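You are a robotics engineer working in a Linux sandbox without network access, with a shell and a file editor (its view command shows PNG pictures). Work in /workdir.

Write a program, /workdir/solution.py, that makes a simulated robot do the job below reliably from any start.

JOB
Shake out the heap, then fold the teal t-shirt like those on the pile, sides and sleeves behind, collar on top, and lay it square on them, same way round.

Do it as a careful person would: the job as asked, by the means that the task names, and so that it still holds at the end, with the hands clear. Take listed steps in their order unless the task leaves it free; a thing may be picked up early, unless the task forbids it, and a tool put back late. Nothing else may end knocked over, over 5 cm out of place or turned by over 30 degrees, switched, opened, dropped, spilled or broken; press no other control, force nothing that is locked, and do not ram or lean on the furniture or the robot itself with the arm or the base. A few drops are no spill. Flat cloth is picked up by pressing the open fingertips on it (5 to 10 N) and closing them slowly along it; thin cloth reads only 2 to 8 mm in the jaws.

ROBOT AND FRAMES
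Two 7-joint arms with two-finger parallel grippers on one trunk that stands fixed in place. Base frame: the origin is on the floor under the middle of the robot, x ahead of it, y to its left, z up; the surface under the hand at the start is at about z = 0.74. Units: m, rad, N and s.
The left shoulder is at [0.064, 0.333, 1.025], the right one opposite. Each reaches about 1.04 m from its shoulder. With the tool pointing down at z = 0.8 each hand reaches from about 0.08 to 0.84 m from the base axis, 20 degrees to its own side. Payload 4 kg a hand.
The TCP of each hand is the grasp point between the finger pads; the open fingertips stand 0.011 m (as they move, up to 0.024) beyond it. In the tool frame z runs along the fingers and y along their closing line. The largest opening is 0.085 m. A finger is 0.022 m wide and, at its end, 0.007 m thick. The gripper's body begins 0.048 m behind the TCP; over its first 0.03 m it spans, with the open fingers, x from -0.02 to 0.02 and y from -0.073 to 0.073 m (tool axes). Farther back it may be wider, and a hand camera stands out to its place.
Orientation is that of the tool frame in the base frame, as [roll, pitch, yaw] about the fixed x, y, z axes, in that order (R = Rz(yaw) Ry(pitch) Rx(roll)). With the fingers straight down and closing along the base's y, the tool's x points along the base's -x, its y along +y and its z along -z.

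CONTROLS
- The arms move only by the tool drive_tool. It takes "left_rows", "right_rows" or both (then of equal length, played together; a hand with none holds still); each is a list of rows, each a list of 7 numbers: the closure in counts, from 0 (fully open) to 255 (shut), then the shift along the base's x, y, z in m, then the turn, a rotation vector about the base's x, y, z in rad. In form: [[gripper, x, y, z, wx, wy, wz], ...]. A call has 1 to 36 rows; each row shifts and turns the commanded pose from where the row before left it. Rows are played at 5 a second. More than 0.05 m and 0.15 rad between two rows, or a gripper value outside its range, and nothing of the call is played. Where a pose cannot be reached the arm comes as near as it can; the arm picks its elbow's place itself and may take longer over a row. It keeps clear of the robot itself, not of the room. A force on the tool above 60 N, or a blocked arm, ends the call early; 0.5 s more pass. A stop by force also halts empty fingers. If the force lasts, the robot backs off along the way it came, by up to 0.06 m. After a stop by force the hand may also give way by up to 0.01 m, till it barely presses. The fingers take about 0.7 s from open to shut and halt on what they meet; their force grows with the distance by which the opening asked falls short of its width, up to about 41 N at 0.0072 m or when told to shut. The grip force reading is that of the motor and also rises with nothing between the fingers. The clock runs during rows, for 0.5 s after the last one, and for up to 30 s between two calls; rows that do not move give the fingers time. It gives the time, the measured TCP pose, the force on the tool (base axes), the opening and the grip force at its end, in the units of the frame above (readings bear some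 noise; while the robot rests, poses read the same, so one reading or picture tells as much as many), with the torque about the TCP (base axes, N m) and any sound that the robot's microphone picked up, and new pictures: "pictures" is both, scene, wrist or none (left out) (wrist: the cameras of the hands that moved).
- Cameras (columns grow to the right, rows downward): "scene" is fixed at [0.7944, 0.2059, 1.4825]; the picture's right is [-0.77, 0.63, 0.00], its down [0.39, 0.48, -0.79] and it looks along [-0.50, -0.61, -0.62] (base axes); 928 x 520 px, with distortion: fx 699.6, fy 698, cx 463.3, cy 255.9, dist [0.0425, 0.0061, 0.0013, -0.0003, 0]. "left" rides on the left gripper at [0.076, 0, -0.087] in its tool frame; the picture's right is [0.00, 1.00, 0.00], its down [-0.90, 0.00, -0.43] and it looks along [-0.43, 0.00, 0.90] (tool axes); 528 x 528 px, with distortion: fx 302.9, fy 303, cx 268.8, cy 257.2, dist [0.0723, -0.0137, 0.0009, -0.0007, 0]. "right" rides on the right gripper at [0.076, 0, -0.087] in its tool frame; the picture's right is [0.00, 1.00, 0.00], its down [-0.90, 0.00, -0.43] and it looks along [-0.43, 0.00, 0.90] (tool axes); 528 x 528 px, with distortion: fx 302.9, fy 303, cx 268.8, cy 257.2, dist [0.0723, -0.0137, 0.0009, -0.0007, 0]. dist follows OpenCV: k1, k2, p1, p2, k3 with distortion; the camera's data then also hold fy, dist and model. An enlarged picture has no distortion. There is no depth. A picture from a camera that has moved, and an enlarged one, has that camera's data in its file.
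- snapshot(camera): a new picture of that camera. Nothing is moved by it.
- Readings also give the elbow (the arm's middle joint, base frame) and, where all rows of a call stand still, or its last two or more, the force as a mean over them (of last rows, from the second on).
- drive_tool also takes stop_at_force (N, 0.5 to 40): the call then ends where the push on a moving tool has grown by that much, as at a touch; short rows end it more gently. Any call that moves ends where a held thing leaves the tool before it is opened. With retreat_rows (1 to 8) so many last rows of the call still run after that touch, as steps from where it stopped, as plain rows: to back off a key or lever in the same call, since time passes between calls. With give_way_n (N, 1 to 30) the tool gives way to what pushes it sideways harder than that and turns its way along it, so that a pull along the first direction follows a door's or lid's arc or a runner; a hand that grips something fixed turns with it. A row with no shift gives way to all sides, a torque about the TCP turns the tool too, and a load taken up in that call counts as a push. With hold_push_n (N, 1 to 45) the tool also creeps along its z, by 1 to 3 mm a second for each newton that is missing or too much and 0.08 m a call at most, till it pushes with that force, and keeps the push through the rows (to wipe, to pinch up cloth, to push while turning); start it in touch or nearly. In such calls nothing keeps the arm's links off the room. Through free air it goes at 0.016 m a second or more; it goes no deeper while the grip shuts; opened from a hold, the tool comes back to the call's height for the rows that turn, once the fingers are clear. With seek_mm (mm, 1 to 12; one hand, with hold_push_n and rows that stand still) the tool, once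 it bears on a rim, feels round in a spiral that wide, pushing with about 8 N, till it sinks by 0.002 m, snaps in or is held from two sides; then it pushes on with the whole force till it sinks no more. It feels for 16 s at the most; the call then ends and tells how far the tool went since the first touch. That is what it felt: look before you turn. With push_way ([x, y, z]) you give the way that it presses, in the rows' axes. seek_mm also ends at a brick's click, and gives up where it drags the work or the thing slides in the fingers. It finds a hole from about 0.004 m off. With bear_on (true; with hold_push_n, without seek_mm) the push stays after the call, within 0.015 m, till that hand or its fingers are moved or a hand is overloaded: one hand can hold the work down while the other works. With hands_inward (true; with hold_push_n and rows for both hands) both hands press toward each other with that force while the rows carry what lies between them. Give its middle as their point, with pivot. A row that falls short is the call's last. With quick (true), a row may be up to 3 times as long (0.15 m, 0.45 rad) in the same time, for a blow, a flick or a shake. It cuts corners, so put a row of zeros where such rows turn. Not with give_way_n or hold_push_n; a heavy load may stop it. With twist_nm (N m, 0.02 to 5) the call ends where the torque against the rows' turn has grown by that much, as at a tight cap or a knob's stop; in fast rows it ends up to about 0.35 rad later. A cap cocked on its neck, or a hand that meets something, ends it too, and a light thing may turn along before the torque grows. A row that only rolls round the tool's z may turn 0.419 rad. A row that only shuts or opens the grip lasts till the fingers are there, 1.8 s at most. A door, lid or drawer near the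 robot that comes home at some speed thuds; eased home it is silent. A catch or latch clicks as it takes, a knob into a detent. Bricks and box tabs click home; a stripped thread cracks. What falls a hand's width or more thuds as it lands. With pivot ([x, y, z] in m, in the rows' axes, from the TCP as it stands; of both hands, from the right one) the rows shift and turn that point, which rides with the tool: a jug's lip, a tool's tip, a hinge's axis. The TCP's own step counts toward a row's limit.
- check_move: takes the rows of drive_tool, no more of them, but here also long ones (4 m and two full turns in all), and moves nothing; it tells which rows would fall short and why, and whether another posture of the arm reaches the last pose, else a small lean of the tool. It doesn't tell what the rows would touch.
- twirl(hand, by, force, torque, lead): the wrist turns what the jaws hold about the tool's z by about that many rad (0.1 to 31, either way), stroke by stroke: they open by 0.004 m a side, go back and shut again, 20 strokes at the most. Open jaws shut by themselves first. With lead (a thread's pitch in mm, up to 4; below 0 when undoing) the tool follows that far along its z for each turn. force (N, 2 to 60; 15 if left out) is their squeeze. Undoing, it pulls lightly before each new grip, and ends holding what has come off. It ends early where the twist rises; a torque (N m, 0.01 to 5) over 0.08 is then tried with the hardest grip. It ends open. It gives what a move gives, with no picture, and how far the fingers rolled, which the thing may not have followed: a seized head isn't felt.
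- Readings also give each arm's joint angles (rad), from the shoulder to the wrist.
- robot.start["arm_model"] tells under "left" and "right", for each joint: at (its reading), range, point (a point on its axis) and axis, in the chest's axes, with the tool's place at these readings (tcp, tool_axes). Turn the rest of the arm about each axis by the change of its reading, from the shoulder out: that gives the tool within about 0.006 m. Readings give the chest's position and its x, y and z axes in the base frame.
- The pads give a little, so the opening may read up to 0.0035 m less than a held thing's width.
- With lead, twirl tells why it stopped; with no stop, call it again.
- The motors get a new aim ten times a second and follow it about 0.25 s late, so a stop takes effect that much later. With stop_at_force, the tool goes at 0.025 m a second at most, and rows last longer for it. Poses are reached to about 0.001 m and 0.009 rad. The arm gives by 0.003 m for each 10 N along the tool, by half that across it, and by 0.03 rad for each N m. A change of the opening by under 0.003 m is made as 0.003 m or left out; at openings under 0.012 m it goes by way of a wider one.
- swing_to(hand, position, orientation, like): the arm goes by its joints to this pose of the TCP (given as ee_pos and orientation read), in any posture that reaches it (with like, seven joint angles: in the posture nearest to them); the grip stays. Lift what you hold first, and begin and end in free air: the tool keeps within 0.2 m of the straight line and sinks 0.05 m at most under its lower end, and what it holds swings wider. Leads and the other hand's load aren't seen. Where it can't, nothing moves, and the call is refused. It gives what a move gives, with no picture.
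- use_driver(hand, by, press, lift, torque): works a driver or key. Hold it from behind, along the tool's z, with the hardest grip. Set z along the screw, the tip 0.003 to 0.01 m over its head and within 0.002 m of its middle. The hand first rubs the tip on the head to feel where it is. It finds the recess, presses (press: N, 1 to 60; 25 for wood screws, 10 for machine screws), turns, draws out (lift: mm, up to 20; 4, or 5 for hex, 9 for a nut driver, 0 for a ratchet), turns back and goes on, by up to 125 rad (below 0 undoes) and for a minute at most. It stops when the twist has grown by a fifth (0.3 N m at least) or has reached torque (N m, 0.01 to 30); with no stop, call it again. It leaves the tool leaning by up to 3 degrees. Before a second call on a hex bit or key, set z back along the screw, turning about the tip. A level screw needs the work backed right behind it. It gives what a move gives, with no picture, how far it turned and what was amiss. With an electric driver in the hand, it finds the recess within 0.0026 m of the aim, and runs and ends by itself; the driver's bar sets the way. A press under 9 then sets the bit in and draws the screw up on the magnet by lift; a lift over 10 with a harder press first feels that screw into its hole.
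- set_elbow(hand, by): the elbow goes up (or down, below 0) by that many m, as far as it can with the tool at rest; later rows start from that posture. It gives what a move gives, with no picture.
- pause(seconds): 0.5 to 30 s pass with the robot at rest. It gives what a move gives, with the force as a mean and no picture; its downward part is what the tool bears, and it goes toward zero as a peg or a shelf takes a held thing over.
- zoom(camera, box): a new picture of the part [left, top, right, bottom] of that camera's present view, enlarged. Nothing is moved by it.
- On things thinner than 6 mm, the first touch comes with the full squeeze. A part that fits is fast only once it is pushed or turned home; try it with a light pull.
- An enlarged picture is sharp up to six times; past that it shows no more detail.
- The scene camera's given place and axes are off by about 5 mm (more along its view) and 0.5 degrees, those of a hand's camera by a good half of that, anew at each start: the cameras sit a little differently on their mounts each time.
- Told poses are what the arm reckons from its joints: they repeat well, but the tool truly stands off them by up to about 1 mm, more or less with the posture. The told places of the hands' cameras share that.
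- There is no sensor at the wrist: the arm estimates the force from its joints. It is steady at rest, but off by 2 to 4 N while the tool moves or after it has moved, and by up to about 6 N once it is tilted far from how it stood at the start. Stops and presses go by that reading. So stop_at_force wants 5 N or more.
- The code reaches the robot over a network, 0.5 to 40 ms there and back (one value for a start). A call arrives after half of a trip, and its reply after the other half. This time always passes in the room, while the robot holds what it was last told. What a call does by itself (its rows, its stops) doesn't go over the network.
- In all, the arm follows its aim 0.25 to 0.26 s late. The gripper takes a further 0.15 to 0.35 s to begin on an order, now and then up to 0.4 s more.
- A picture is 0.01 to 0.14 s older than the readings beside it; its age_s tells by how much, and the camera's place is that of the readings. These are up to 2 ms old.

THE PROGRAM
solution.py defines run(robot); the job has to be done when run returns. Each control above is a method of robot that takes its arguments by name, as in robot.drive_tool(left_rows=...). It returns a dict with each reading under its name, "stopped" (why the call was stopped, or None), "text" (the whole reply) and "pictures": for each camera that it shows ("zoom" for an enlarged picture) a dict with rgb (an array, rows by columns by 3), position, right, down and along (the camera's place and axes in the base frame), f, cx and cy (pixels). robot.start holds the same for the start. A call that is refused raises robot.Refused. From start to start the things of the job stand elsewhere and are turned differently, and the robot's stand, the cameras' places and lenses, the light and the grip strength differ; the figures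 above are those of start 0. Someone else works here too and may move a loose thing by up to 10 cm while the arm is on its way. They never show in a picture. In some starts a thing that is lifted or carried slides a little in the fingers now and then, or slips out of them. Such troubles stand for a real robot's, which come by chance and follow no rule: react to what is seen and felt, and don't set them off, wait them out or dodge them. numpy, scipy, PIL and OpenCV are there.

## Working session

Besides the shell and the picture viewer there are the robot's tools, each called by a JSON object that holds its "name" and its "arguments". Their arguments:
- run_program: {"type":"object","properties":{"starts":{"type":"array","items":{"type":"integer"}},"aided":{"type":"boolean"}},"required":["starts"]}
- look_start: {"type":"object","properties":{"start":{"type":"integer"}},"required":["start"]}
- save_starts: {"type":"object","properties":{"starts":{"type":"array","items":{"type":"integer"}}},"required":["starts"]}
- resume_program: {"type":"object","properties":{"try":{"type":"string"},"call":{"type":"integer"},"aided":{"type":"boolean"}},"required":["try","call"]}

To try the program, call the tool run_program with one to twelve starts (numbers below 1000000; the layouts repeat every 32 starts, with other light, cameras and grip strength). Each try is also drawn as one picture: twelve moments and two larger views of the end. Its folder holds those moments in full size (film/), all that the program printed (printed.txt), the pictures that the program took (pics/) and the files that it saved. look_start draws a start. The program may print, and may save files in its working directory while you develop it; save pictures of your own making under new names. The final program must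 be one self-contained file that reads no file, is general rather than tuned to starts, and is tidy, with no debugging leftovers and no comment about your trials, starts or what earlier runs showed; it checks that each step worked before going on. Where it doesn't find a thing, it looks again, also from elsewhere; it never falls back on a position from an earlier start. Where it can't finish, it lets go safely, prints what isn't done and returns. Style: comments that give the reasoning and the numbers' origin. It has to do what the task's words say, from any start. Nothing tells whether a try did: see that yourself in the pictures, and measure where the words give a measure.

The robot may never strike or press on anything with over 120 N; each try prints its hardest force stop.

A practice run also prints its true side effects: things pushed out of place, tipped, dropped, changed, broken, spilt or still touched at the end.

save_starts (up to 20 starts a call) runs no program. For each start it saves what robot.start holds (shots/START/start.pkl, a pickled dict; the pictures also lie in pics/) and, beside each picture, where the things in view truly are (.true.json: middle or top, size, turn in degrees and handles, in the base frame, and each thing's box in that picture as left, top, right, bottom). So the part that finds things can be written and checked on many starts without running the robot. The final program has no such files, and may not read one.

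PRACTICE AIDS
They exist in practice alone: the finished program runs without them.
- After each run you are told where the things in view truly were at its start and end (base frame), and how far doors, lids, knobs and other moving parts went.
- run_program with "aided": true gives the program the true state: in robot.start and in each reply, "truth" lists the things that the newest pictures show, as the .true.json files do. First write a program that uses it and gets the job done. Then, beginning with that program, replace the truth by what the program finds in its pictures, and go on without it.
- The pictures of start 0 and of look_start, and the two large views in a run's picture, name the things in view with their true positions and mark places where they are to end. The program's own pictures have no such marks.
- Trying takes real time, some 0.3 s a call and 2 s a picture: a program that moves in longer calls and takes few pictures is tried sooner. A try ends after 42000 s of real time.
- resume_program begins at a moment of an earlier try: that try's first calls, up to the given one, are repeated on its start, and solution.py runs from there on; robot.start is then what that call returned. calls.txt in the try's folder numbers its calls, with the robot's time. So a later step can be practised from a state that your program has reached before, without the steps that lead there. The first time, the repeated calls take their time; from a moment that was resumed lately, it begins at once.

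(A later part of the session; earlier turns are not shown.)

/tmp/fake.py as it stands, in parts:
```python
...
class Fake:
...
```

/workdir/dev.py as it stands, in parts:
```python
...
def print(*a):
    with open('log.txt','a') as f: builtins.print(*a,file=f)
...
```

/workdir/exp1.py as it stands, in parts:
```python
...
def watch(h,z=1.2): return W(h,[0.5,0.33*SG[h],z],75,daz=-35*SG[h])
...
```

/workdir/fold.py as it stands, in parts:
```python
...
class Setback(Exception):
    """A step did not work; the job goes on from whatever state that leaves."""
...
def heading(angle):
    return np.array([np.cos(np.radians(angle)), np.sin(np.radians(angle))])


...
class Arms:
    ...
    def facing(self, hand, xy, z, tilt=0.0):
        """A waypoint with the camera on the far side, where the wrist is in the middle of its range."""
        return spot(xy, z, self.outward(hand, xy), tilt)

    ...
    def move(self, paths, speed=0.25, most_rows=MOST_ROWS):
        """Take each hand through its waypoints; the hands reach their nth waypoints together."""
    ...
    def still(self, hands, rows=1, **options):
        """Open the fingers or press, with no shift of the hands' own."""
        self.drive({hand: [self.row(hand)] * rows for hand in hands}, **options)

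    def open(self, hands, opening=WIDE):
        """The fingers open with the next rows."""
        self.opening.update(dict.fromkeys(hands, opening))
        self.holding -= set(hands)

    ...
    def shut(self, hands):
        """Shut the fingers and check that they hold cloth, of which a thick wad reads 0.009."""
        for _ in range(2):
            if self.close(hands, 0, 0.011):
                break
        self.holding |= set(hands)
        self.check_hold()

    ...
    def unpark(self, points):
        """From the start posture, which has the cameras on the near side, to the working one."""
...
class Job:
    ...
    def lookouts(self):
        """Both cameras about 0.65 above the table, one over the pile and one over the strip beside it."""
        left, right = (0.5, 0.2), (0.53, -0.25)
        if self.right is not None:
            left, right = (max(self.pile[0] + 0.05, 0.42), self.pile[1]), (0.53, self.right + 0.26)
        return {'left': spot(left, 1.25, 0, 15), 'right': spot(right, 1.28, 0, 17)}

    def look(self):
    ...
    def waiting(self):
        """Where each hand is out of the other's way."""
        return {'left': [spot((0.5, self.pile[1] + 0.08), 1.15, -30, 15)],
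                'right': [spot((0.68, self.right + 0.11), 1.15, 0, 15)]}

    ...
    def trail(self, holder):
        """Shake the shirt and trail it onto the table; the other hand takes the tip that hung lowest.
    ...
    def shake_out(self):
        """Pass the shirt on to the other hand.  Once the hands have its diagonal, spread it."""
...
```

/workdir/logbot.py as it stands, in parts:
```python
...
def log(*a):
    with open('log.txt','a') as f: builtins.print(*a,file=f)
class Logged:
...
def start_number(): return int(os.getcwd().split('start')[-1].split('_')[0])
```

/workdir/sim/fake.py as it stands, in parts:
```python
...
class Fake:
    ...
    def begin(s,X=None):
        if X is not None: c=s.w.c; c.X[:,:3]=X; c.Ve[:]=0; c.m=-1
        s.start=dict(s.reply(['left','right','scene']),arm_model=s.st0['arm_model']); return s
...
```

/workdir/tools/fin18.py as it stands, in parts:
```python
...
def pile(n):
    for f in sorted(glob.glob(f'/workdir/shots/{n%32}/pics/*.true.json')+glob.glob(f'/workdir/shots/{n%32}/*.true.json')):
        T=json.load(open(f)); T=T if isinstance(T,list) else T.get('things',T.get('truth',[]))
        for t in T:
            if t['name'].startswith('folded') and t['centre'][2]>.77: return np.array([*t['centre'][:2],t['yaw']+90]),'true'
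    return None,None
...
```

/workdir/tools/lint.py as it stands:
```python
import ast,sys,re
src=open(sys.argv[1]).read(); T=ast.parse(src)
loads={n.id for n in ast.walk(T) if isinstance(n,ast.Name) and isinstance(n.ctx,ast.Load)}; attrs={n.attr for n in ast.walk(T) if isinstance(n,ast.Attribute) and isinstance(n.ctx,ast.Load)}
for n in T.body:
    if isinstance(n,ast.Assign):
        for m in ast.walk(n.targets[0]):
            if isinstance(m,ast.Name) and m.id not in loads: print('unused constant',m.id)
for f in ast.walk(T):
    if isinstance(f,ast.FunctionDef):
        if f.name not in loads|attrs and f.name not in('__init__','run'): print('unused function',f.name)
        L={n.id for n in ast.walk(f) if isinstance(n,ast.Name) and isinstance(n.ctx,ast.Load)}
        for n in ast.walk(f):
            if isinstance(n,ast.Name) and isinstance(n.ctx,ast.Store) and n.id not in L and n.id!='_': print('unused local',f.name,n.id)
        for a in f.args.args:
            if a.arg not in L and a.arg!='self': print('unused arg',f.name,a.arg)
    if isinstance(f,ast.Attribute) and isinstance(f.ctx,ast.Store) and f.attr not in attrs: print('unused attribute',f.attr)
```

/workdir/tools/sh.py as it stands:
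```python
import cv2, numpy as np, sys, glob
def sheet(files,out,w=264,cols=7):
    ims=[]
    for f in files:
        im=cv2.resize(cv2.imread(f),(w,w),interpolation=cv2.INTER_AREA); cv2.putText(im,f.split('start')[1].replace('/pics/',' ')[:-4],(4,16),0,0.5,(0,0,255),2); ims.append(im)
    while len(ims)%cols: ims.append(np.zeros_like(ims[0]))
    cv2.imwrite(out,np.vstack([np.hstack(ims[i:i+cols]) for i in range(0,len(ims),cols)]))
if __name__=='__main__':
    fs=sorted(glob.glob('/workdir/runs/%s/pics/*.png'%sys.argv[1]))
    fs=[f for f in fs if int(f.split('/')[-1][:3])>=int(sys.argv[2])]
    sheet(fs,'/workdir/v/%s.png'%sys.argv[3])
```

```bash
cd /workdir; cp fold.py v/fold_022.py; grep -v '# DEV' fold.py > v/solution_022.py; cat > solution.py <<'E'
"""development only: fold.py with logging and a wall-clock cap; some starts begin with the hands swapped"""
import sys; sys.path.insert(0,'/workdir')
import traceback, fold, logbot
from logbot import log
fold.print=log
class Swapped(fold.Job):
    forced=False
    def take_tip(s,hand,direction,watch):
        if hand=='left' and not s.forced:
            s.forced=True; a=s.arms; a.open(['right']); a.still(['right'])
            fold.Job.take_tip(s,'right',direction,a.facing('right',watch[:2],1.05,20))
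            s.hang=fold.DIAGONAL
            raise fold.Setback('FORCED: the right hand took the hem corner')
        return fold.Job.take_tip(s,hand,direction,watch)
def run(robot):
    R=logbot.Logged(robot,15900,False)
    try: (Swapped if logbot.start_number() in (224,235,240,252) else fold.Job)(R).run()
    except (Exception,logbot.Abort): log(traceback.format_exc())
    print(*[l for l in open('log.txt') if l.startswith(('done','not done','folding it','setback','logbot.Abort'))],sep='')
E
cd sim; cat > /tmp/sw.py <<'E'
import sys,os; sys.path[:0]=['/workdir','/workdir/sim']
from fake import *
import fold, logbot, solution
for n in (16,11,0,28):
    out=f'/tmp/sw_start{n}'; os.makedirs(out,exist_ok=True); os.chdir(out); open('log.txt','w'); f=Fake(n,False,out); f.picture=lambda n:dict(rgb=np.ones((8,8,3)),position=np.ones(3),cx=1,cy=1,f=1); f.begin()
    j=solution.Swapped(logbot.Logged(f,1e9,False)); a=j.arms; a.unpark(j.lookouts()); p=f.w.pile; j.pile=np.r_[p[:2]-.06*fold.heading(np.degrees(p[2])),np.degrees(p[2])]; j.wall=f.w.wall; j.right=max(j.wall,j.pile[1]-.7); j.near=max(.26,j.pile[0]-.17)
    j.shirt_view=lambda *a:None; j.tip_hold=lambda v,d,i:np.array([.62,j.right+.38]); j.look()
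    a.move({**j.waiting(),'right':[a.facing('right',(.55,j.right+.16),z,t) for z,t in((1.02,20),(.82,0))]},.4); a.shut(['right']); j.hang=.56
    try: j.shake_out()
    except fold.Setback as e: print(n,e,a.holding)
    print(j.trail('right'),a.holding,f.worst,logbot.start_number())
E
timeout 200 python /tmp/sw.py
```

```text
16 FORCED: the right hand took the hem corner {'right'}
True {'right', 'left'} {} 16
11 FORCED: the right hand took the hem corner {'right'}
True {'right', 'left'} {} 11
0 FORCED: the right hand took the hem corner {'right'}
True {'right', 'left'} {} 0
28 FORCED: the right hand took the hem corner {'right'}
True {'right', 'left'} {'right joint step ': (0.47, 13)} 28
```

{"name": "run_program", "arguments": {"starts": [224,235,240,252,225,227,230,233,238,244,245,255], "aided": true}}

```text
start 224: the program ran to its end; ended at 308 s after 181 calls; force stops 0; side effects: none; picture: runs/022_start224/film.png
truly, at the start (base frame, m): teal t-shirt middle [0.63, -0.384, 0.786], its own corners (two of the hem, then the upper outer ends) [[0.527, -0.354, 0.742], [0.56, -0.368, 0.741], [0.538, -0.436, 0.77], [0.537, -0.422, 0.744]], the middle of its top edge [0.69, -0.399, 0.819], 13% lying open; folded teal t-shirt middle [0.44, 0.113, 0.775], turned -101.0 degrees; folded teal t-shirt middle [0.454, 0.104, 0.755], turned -103.0 degrees; stock board middle [0.448, 0.107, 0.743], turned -102.0 degrees
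truly, at the end (base frame, m): teal t-shirt middle [0.426, 0.123, 0.796], its own corners (two of the hem, then the upper outer ends) [[0.543, 0.135, 0.787], [0.574, 0.061, 0.788], [0.504, 0.168, 0.798], [0.471, 0.076, 0.786]], the middle of its top edge [0.607, 0.082, 0.787], 29% lying open
setback: FORCED: the right hand took the hem corner
done

start 235: the program ran to its end; ended at 301 s after 182 calls; force stops 0; side effects: none; picture: runs/022_start235/film.png
truly, at the start (base frame, m): teal t-shirt middle [0.636, -0.307, 0.786], its own corners (two of the hem, then the upper outer ends) [[0.529, -0.297, 0.742], [0.565, -0.305, 0.741], [0.556, -0.375, 0.77], [0.552, -0.362, 0.744]], the middle of its top edge [0.698, -0.31, 0.819], 12% lying open; folded teal t-shirt middle [0.423, 0.196, 0.775], turned -84.0 degrees; folded teal t-shirt middle [0.44, 0.196, 0.755], turned -86.0 degrees; stock board middle [0.432, 0.193, 0.743], turned -85.0 degrees
truly, at the end (base frame, m): teal t-shirt middle [0.411, 0.198, 0.798], its own corners (two of the hem, then the upper outer ends) [[0.526, 0.249, 0.787], [0.556, 0.177, 0.787], [0.468, 0.258, 0.806], [0.463, 0.163, 0.786]], the middle of its top edge [0.583, 0.218, 0.787], 28% lying open
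setback: FORCED: the right hand took the hem corner
done

start 240: the program ran to its end; ended at 325 s after 192 calls; force stops 0; side effects: none; picture: runs/022_start240/film.png
truly, at the start (base frame, m): teal t-shirt middle [0.654, -0.273, 0.786], its own corners (two of the hem, then the upper outer ends) [[0.565, -0.213, 0.742], [0.593, -0.237, 0.741], [0.551, -0.294, 0.77], [0.554, -0.281, 0.744]], the middle of its top edge [0.707, -0.306, 0.818], 12% lying open; folded teal t-shirt middle [0.495, 0.184, 0.775], turned -97.0 degrees; folded teal t-shirt middle [0.51, 0.171, 0.755], turned -100.0 degrees; stock board middle [0.502, 0.179, 0.743], turned -98.0 degrees
truly, at the end (base frame, m): teal t-shirt middle [0.484, 0.19, 0.799], its own corners (two of the hem, then the upper outer ends) [[0.614, 0.19, 0.787], [0.621, 0.14, 0.791], [0.548, 0.24, 0.795], [0.526, 0.144, 0.786]], the middle of its top edge [0.668, 0.162, 0.783], 28% lying open
setback: FORCED: the right hand took the hem corner
setback: no cloth in the right hand
setback: the shirt is not in view
done

start 252: the program ran to its end; ended at 296 s after 180 calls; force stops 0; side effects: none; picture: runs/022_start252/film.png
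truly, at the start (base frame, m): teal t-shirt middle [0.658, -0.366, 0.786], its own corners (two of the hem, then the upper outer ends) [[0.581, -0.291, 0.742], [0.604, -0.319, 0.741], [0.553, -0.368, 0.77], [0.559, -0.355, 0.744]], the middle of its top edge [0.705, -0.407, 0.818], 12% lying open
truly, at the end (base frame, m): teal t-shirt middle [0.456, 0.302, 0.797], its own corners (two of the hem, then the upper outer ends) [[0.589, 0.32, 0.789], [0.596, 0.228, 0.786], [0.526, 0.348, 0.803], [0.496, 0.251, 0.786]], the middle of its top edge [0.639, 0.266, 0.787], 29% lying open
setback: FORCED: the right hand took the hem corner
done

start 225: the program ran to its end; ended at 198 s after 111 calls; force stops 0; side effects: none; picture: runs/022_start225/film.png
truly, at the start (base frame, m): teal t-shirt middle [0.611, -0.505, 0.786], its own corners (two of the hem, then the upper outer ends) [[0.504, -0.505, 0.742], [0.541, -0.509, 0.741], [0.539, -0.58, 0.77], [0.533, -0.567, 0.744]], the middle of its top edge [0.674, -0.501, 0.818], 13% lying open; folded teal t-shirt middle [0.444, 0.057, 0.775], turned -89.0 degrees; folded teal t-shirt middle [0.462, 0.05, 0.755], turned -92.0 degrees; stock board middle [0.452, 0.053, 0.743], turned -90.0 degrees
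truly, at the end (base frame, m): teal t-shirt middle [0.419, 0.058, 0.798], its own corners (two of the hem, then the upper outer ends) [[0.552, 0.089, 0.787], [0.527, -0.042, 0.798], [0.484, 0.114, 0.805], [0.46, 0.005, 0.786]], the middle of its top edge [0.592, 0.058, 0.787], 26% lying open
done

start 227: the program ran to its end; ended at 189 s after 110 calls; force stops 0; side effects: none; picture: runs/022_start227/film.png
truly, at the start (base frame, m): teal t-shirt middle [0.615, -0.325, 0.786], its own corners (two of the hem, then the upper outer ends) [[0.515, -0.286, 0.742], [0.548, -0.303, 0.741], [0.52, -0.368, 0.77], [0.52, -0.354, 0.744]], the middle of its top edge [0.674, -0.345, 0.818], 13% lying open; folded teal t-shirt middle [0.422, 0.207, 0.775], turned -91.0 degrees; folded teal t-shirt middle [0.439, 0.198, 0.755], turned -94.0 degrees; stock board middle [0.43, 0.203, 0.743], turned -92.0 degrees
truly, at the end (base frame, m): teal t-shirt middle [0.406, 0.213, 0.798], its own corners (two of the hem, then the upper outer ends) [[0.55, 0.249, 0.787], [0.539, 0.195, 0.789], [0.472, 0.269, 0.805], [0.46, 0.171, 0.786]], the middle of its top edge [0.59, 0.207, 0.787], 28% lying open
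done

start 230: the program ran to its end; ended at 280 s after 162 calls; force stops 0; side effects: none; picture: runs/022_start230/film.png
truly, at the start (base frame, m): teal t-shirt middle [0.598, -0.326, 0.786], its own corners (two of the hem, then the upper outer ends) [[0.498, -0.288, 0.742], [0.53, -0.305, 0.741], [0.503, -0.371, 0.77], [0.503, -0.356, 0.744]], the middle of its top edge [0.658, -0.345, 0.818], 12% lying open; folded teal t-shirt middle [0.465, 0.174, 0.775], turned -98.0 degrees; folded teal t-shirt middle [0.48, 0.162, 0.755], turned -100.0 degrees; stock board middle [0.473, 0.169, 0.743], turned -99.0 degrees
truly, at the end (base frame, m): teal t-shirt middle [0.451, 0.181, 0.799], its own corners (two of the hem, then the upper outer ends) [[0.572, 0.185, 0.787], [0.57, 0.11, 0.8], [0.524, 0.227, 0.801], [0.489, 0.138, 0.786]], the middle of its top edge [0.633, 0.156, 0.787], 28% lying open
done

start 233: the program ran to its end; ended at 209 s after 117 calls; force stops 0; side effects: none; picture: runs/022_start233/film.png
truly, at the start (base frame, m): teal t-shirt middle [0.582, -0.271, 0.786], its own corners (two of the hem, then the upper outer ends) [[0.476, -0.255, 0.742], [0.511, -0.265, 0.741], [0.499, -0.334, 0.77], [0.495, -0.321, 0.744]], the middle of its top edge [0.644, -0.277, 0.819], 12% lying open
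truly, at the end (base frame, m): teal t-shirt middle [0.424, 0.341, 0.799], its own corners (two of the hem, then the upper outer ends) [[0.566, 0.367, 0.787], [0.55, 0.319, 0.786], [0.47, 0.402, 0.804], [0.482, 0.328, 0.786]], the middle of its top edge [0.602, 0.354, 0.787], 27% lying open
done

start 238: the program ran to its end; ended at 190 s after 110 calls; force stops 0; side effects: none; picture: runs/022_start238/film.png
truly, at the start (base frame, m): teal t-shirt middle [0.612, -0.432, 0.786], its own corners (two of the hem, then the upper outer ends) [[0.505, -0.423, 0.742], [0.541, -0.43, 0.741], [0.532, -0.501, 0.77], [0.528, -0.487, 0.744]], the middle of its top edge [0.674, -0.435, 0.818], 13% lying open; folded teal t-shirt middle [0.435, 0.095, 0.775], turned -97.0 degrees; folded teal t-shirt middle [0.45, 0.082, 0.755], turned -100.0 degrees; stock board middle [0.442, 0.09, 0.743], turned -98.0 degrees
truly, at the end (base frame, m): teal t-shirt middle [0.415, 0.103, 0.8], its own corners (two of the hem, then the upper outer ends) [[0.551, 0.128, 0.787], [0.546, 0.07, 0.794], [0.5, 0.153, 0.809], [0.441, 0.067, 0.786]], the middle of its top edge [0.589, 0.089, 0.787], 26% lying open
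done

start 244: the program ran to its end; ended at 599 s after 374 calls; force stops 0; side effects: shop tee is still touched; picture: runs/022_start244/film.png
truly, at the start (base frame, m): teal t-shirt middle [0.619, -0.295, 0.786], its own corners (two of the hem, then the upper outer ends) [[0.546, -0.216, 0.742], [0.568, -0.246, 0.741], [0.515, -0.292, 0.77], [0.521, -0.279, 0.744]], the middle of its top edge [0.664, -0.339, 0.818], 13% lying open; folded teal t-shirt middle [0.52, 0.2, 0.775], turned -98.0 degrees; folded teal t-shirt middle [0.535, 0.188, 0.755], turned -100.0 degrees; stock board middle [0.527, 0.195, 0.743], turned -99.0 degrees
truly, at the end (base frame, m): teal t-shirt middle [0.515, -0.08, 0.759], its own corners (two of the hem, then the upper outer ends) [[0.707, 0.092, 0.744], [0.576, -0.326, 0.745], [0.442, -0.303, 0.741], [0.7, 0.165, 0.795]], the middle of its top edge [0.688, -0.153, 0.742], 47% lying open; folded teal t-shirt middle [0.535, 0.188, 0.755], turned -101.0 degrees; folded teal t-shirt middle [0.519, 0.2, 0.775], turned -98.0 degrees; stock board middle [0.527, 0.195, 0.743], turned -99.0 degrees
setback: no cloth in the left hand
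setback: no cloth in the left hand
logbot.Abort: wall time

start 245: the program ran to its end; ended at 197 s after 111 calls; force stops 0; side effects: none; picture: runs/022_start245/film.png
truly, at the start (base frame, m): teal t-shirt middle [0.533, -0.393, 0.786], its own corners (two of the hem, then the upper outer ends) [[0.441, -0.339, 0.742], [0.47, -0.361, 0.741], [0.432, -0.421, 0.77], [0.434, -0.407, 0.744]], the middle of its top edge [0.589, -0.422, 0.818], 12% lying open; folded teal t-shirt middle [0.421, 0.127, 0.775], turned -92.0 degrees; folded teal t-shirt middle [0.438, 0.115, 0.755], turned -95.0 degrees; stock board middle [0.429, 0.122, 0.743], turned -93.0 degrees
truly, at the end (base frame, m): teal t-shirt middle [0.406, 0.126, 0.798], its own corners (two of the hem, then the upper outer ends) [[0.547, 0.165, 0.787], [0.562, 0.08, 0.789], [0.465, 0.18, 0.805], [0.436, 0.084, 0.786]], the middle of its top edge [0.576, 0.121, 0.787], 27% lying open
done

start 255: the program ran to its end; ended at 200 s after 119 calls; force stops 0; side effects: none; picture: runs/022_start255/film.png
truly, at the start (base frame, m): teal t-shirt middle [0.569, -0.274, 0.786], its own corners (two of the hem, then the upper outer ends) [[0.469, -0.236, 0.742], [0.501, -0.253, 0.741], [0.474, -0.318, 0.77], [0.474, -0.304, 0.744]], the middle of its top edge [0.629, -0.293, 0.818], 12% lying open
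truly, at the end (base frame, m): teal t-shirt middle [0.431, 0.307, 0.797], its own corners (two of the hem, then the upper outer ends) [[0.584, 0.346, 0.787], [0.579, 0.253, 0.789], [0.501, 0.355, 0.797], [0.468, 0.262, 0.786]], the middle of its top edge [0.599, 0.277, 0.787], 28% lying open
done
```

```bash
cd /workdir; cp solution.py v/wrapper_022.py; cp v/solution_022.py solution.py; python tools/lint.py solution.py; cmp <(grep -v '# DEV' fold.py) solution.py && echo same; cd tools; python fin18.py 022 224 235 240 252 225 227 >/dev/null; cp ../v/a.png ../v/g1.png; python fin18.py 022 230 233 238 245 255 >/dev/null; cp ../v/a.png ../v/g2.png; python sh.py 022_start244 15 g3; cd ..; for d in runs/022_*; do echo $(basename $d) $(grep -h "on the pile at" $d/log.txt | cut -c1-150); done; grep -v '^#\|^  ' runs/022_start244/log.txt | cut -c1-140 | grep -v "^File\|^Trace" | head -70
```

```text
same
022_start224 on the pile at [ 0.005 -0.005] 1.2: askew 0.011 creased 0.002 0.024 past [(3, 6), (-2, 5), (-2, 15), (-19, -1)]
022_start225 on the pile at [-0.011 0.006] 0.2: askew 0.013 creased 0.002 0.000 past [(-8, -2), (-6, 5), (-11, 13), (-27, -16)]
022_start227 on the pile at [-0.002 0.006] -1.2: askew 0.009 creased 0.000 0.001 past [(-2, 1), (-6, 3), (5, 9), (-17, 2)]
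022_start230 on the pile at [-0.003 0.002] 2.2: askew 0.014 creased 0.001 0.011 past [(2, 13), (-3, 3), (5, 20), (-16, 1)]
022_start233 on the pile at [0.008 0.006] -0.4: askew 0.011 creased 0.000 0.011 past [(-3, 5), (-4, 1), (-8, 5), (-13, 6)]
022_start235 on the pile at [0.002 0.001] 1.2: askew 0.007 creased 0.001 0.025 past [(-4, 2), (-3, 5), (-5, 9), (-22, -6)]
022_start238 on the pile at [-0.005 0. ] 3.7: askew 0.020 creased 0.000 0.004 past [(-9, -4), (-8, 1), (1, 16), (-27, -13)]
022_start240 on the pile at [ 0.002 -0.001] 0.8: askew 0.004 creased 0.002 0.002 past [(6, 12), (-4, 2), (9, 13), (-13, 1)]
022_start244
022_start245 on the pile at [-0.004 0.003] 0.4: askew 0.007 creased 0.000 0.004 past [(-1, 2), (1, 6), (6, 12), (-22, -7)]
022_start252 on the pile at [-0.006 0.003] 0.3: askew 0.008 creased 0.001 0.004 past [(12, 16), (-6, 2), (6, 12), (-22, -3)]
022_start255 on the pile at [ 0.007 -0.001] 0.2: askew 0.007 creased 0.000 0.005 past [(2, 5), (-2, 8), (-13, -4), (-19, -1)]
tip 0.324 behind
setback: no cloth in the left hand
tip 0.224 behind
setback: no cloth in the left hand
tip 0.372 behind
tip 0.189 behind
tip 0.307 behind
sleeve fit 25 [  0.45  -0.27 -21.67] 0.22 0.67
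sleeve fit 45 [  0.45  -0.27 -22.66] 0.22 0.67
sleeve fit 0 [  0.57  -0.59 -16.74] 0.34 0.01
tip 0.405 behind
sleeve fit 25 [  0.41  -0.17 -40.3 ] 0.19 0.81
sleeve fit 45 [  0.4   -0.17 -42.96] 0.23 0.81
sleeve fit 0 [  0.54  -0.58 -17.6 ] 0.31 0.01
tip 0.380 behind
sleeve fit 25 [  0.29   0.09 -85.01] 0.50 0.79
sleeve fit 45 [  0.29   0.09 -85.01] 0.50 0.79
sleeve fit 0 [  0.29   0.09 -85.01] 0.50 0.79
tip 0.275 behind
sleeve fit 25 [  0.41  -0.14 -46.17] 0.37 0.89
sleeve fit 45 [  0.44  -0.12 -53.89] 0.52 0.90
sleeve fit 0 [  0.39  -0.13 -73.73] 0.51 0.90
tip 0.392 behind
sleeve fit 25 [ 3.800e-01 -5.000e-02 -7.001e+01] 0.44 0.89
sleeve fit 45 [ 3.800e-01 -5.000e-02 -7.001e+01] 0.44 0.89
sleeve fit 0 [ 4.000e-01 -3.000e-02 -7.922e+01] 0.35 0.90
tip 0.338 behind
sleeve fit 25 [  0.53  -0.1  -45.77] 0.61 0.96
spread at [  0.571  -0.247 -86.58 ]: seams [0.209 0.242] body 1.00 creased 0.075 sleeve 0.51
tip 0.421 behind
sleeve fit 25 [  0.5   -0.11 -43.37] 0.62 0.96
spread at [  0.573  -0.215 -79.698]: seams [0.235 0.239] body 1.00 creased 0.000 sleeve 0.61
collar [ 0.242 -0.004] 0.82
halved at [  0.469  -0.046 -21.757]: fold -0.106 seam 0.250 creased 0.002
logbot.Abort: wall time
```

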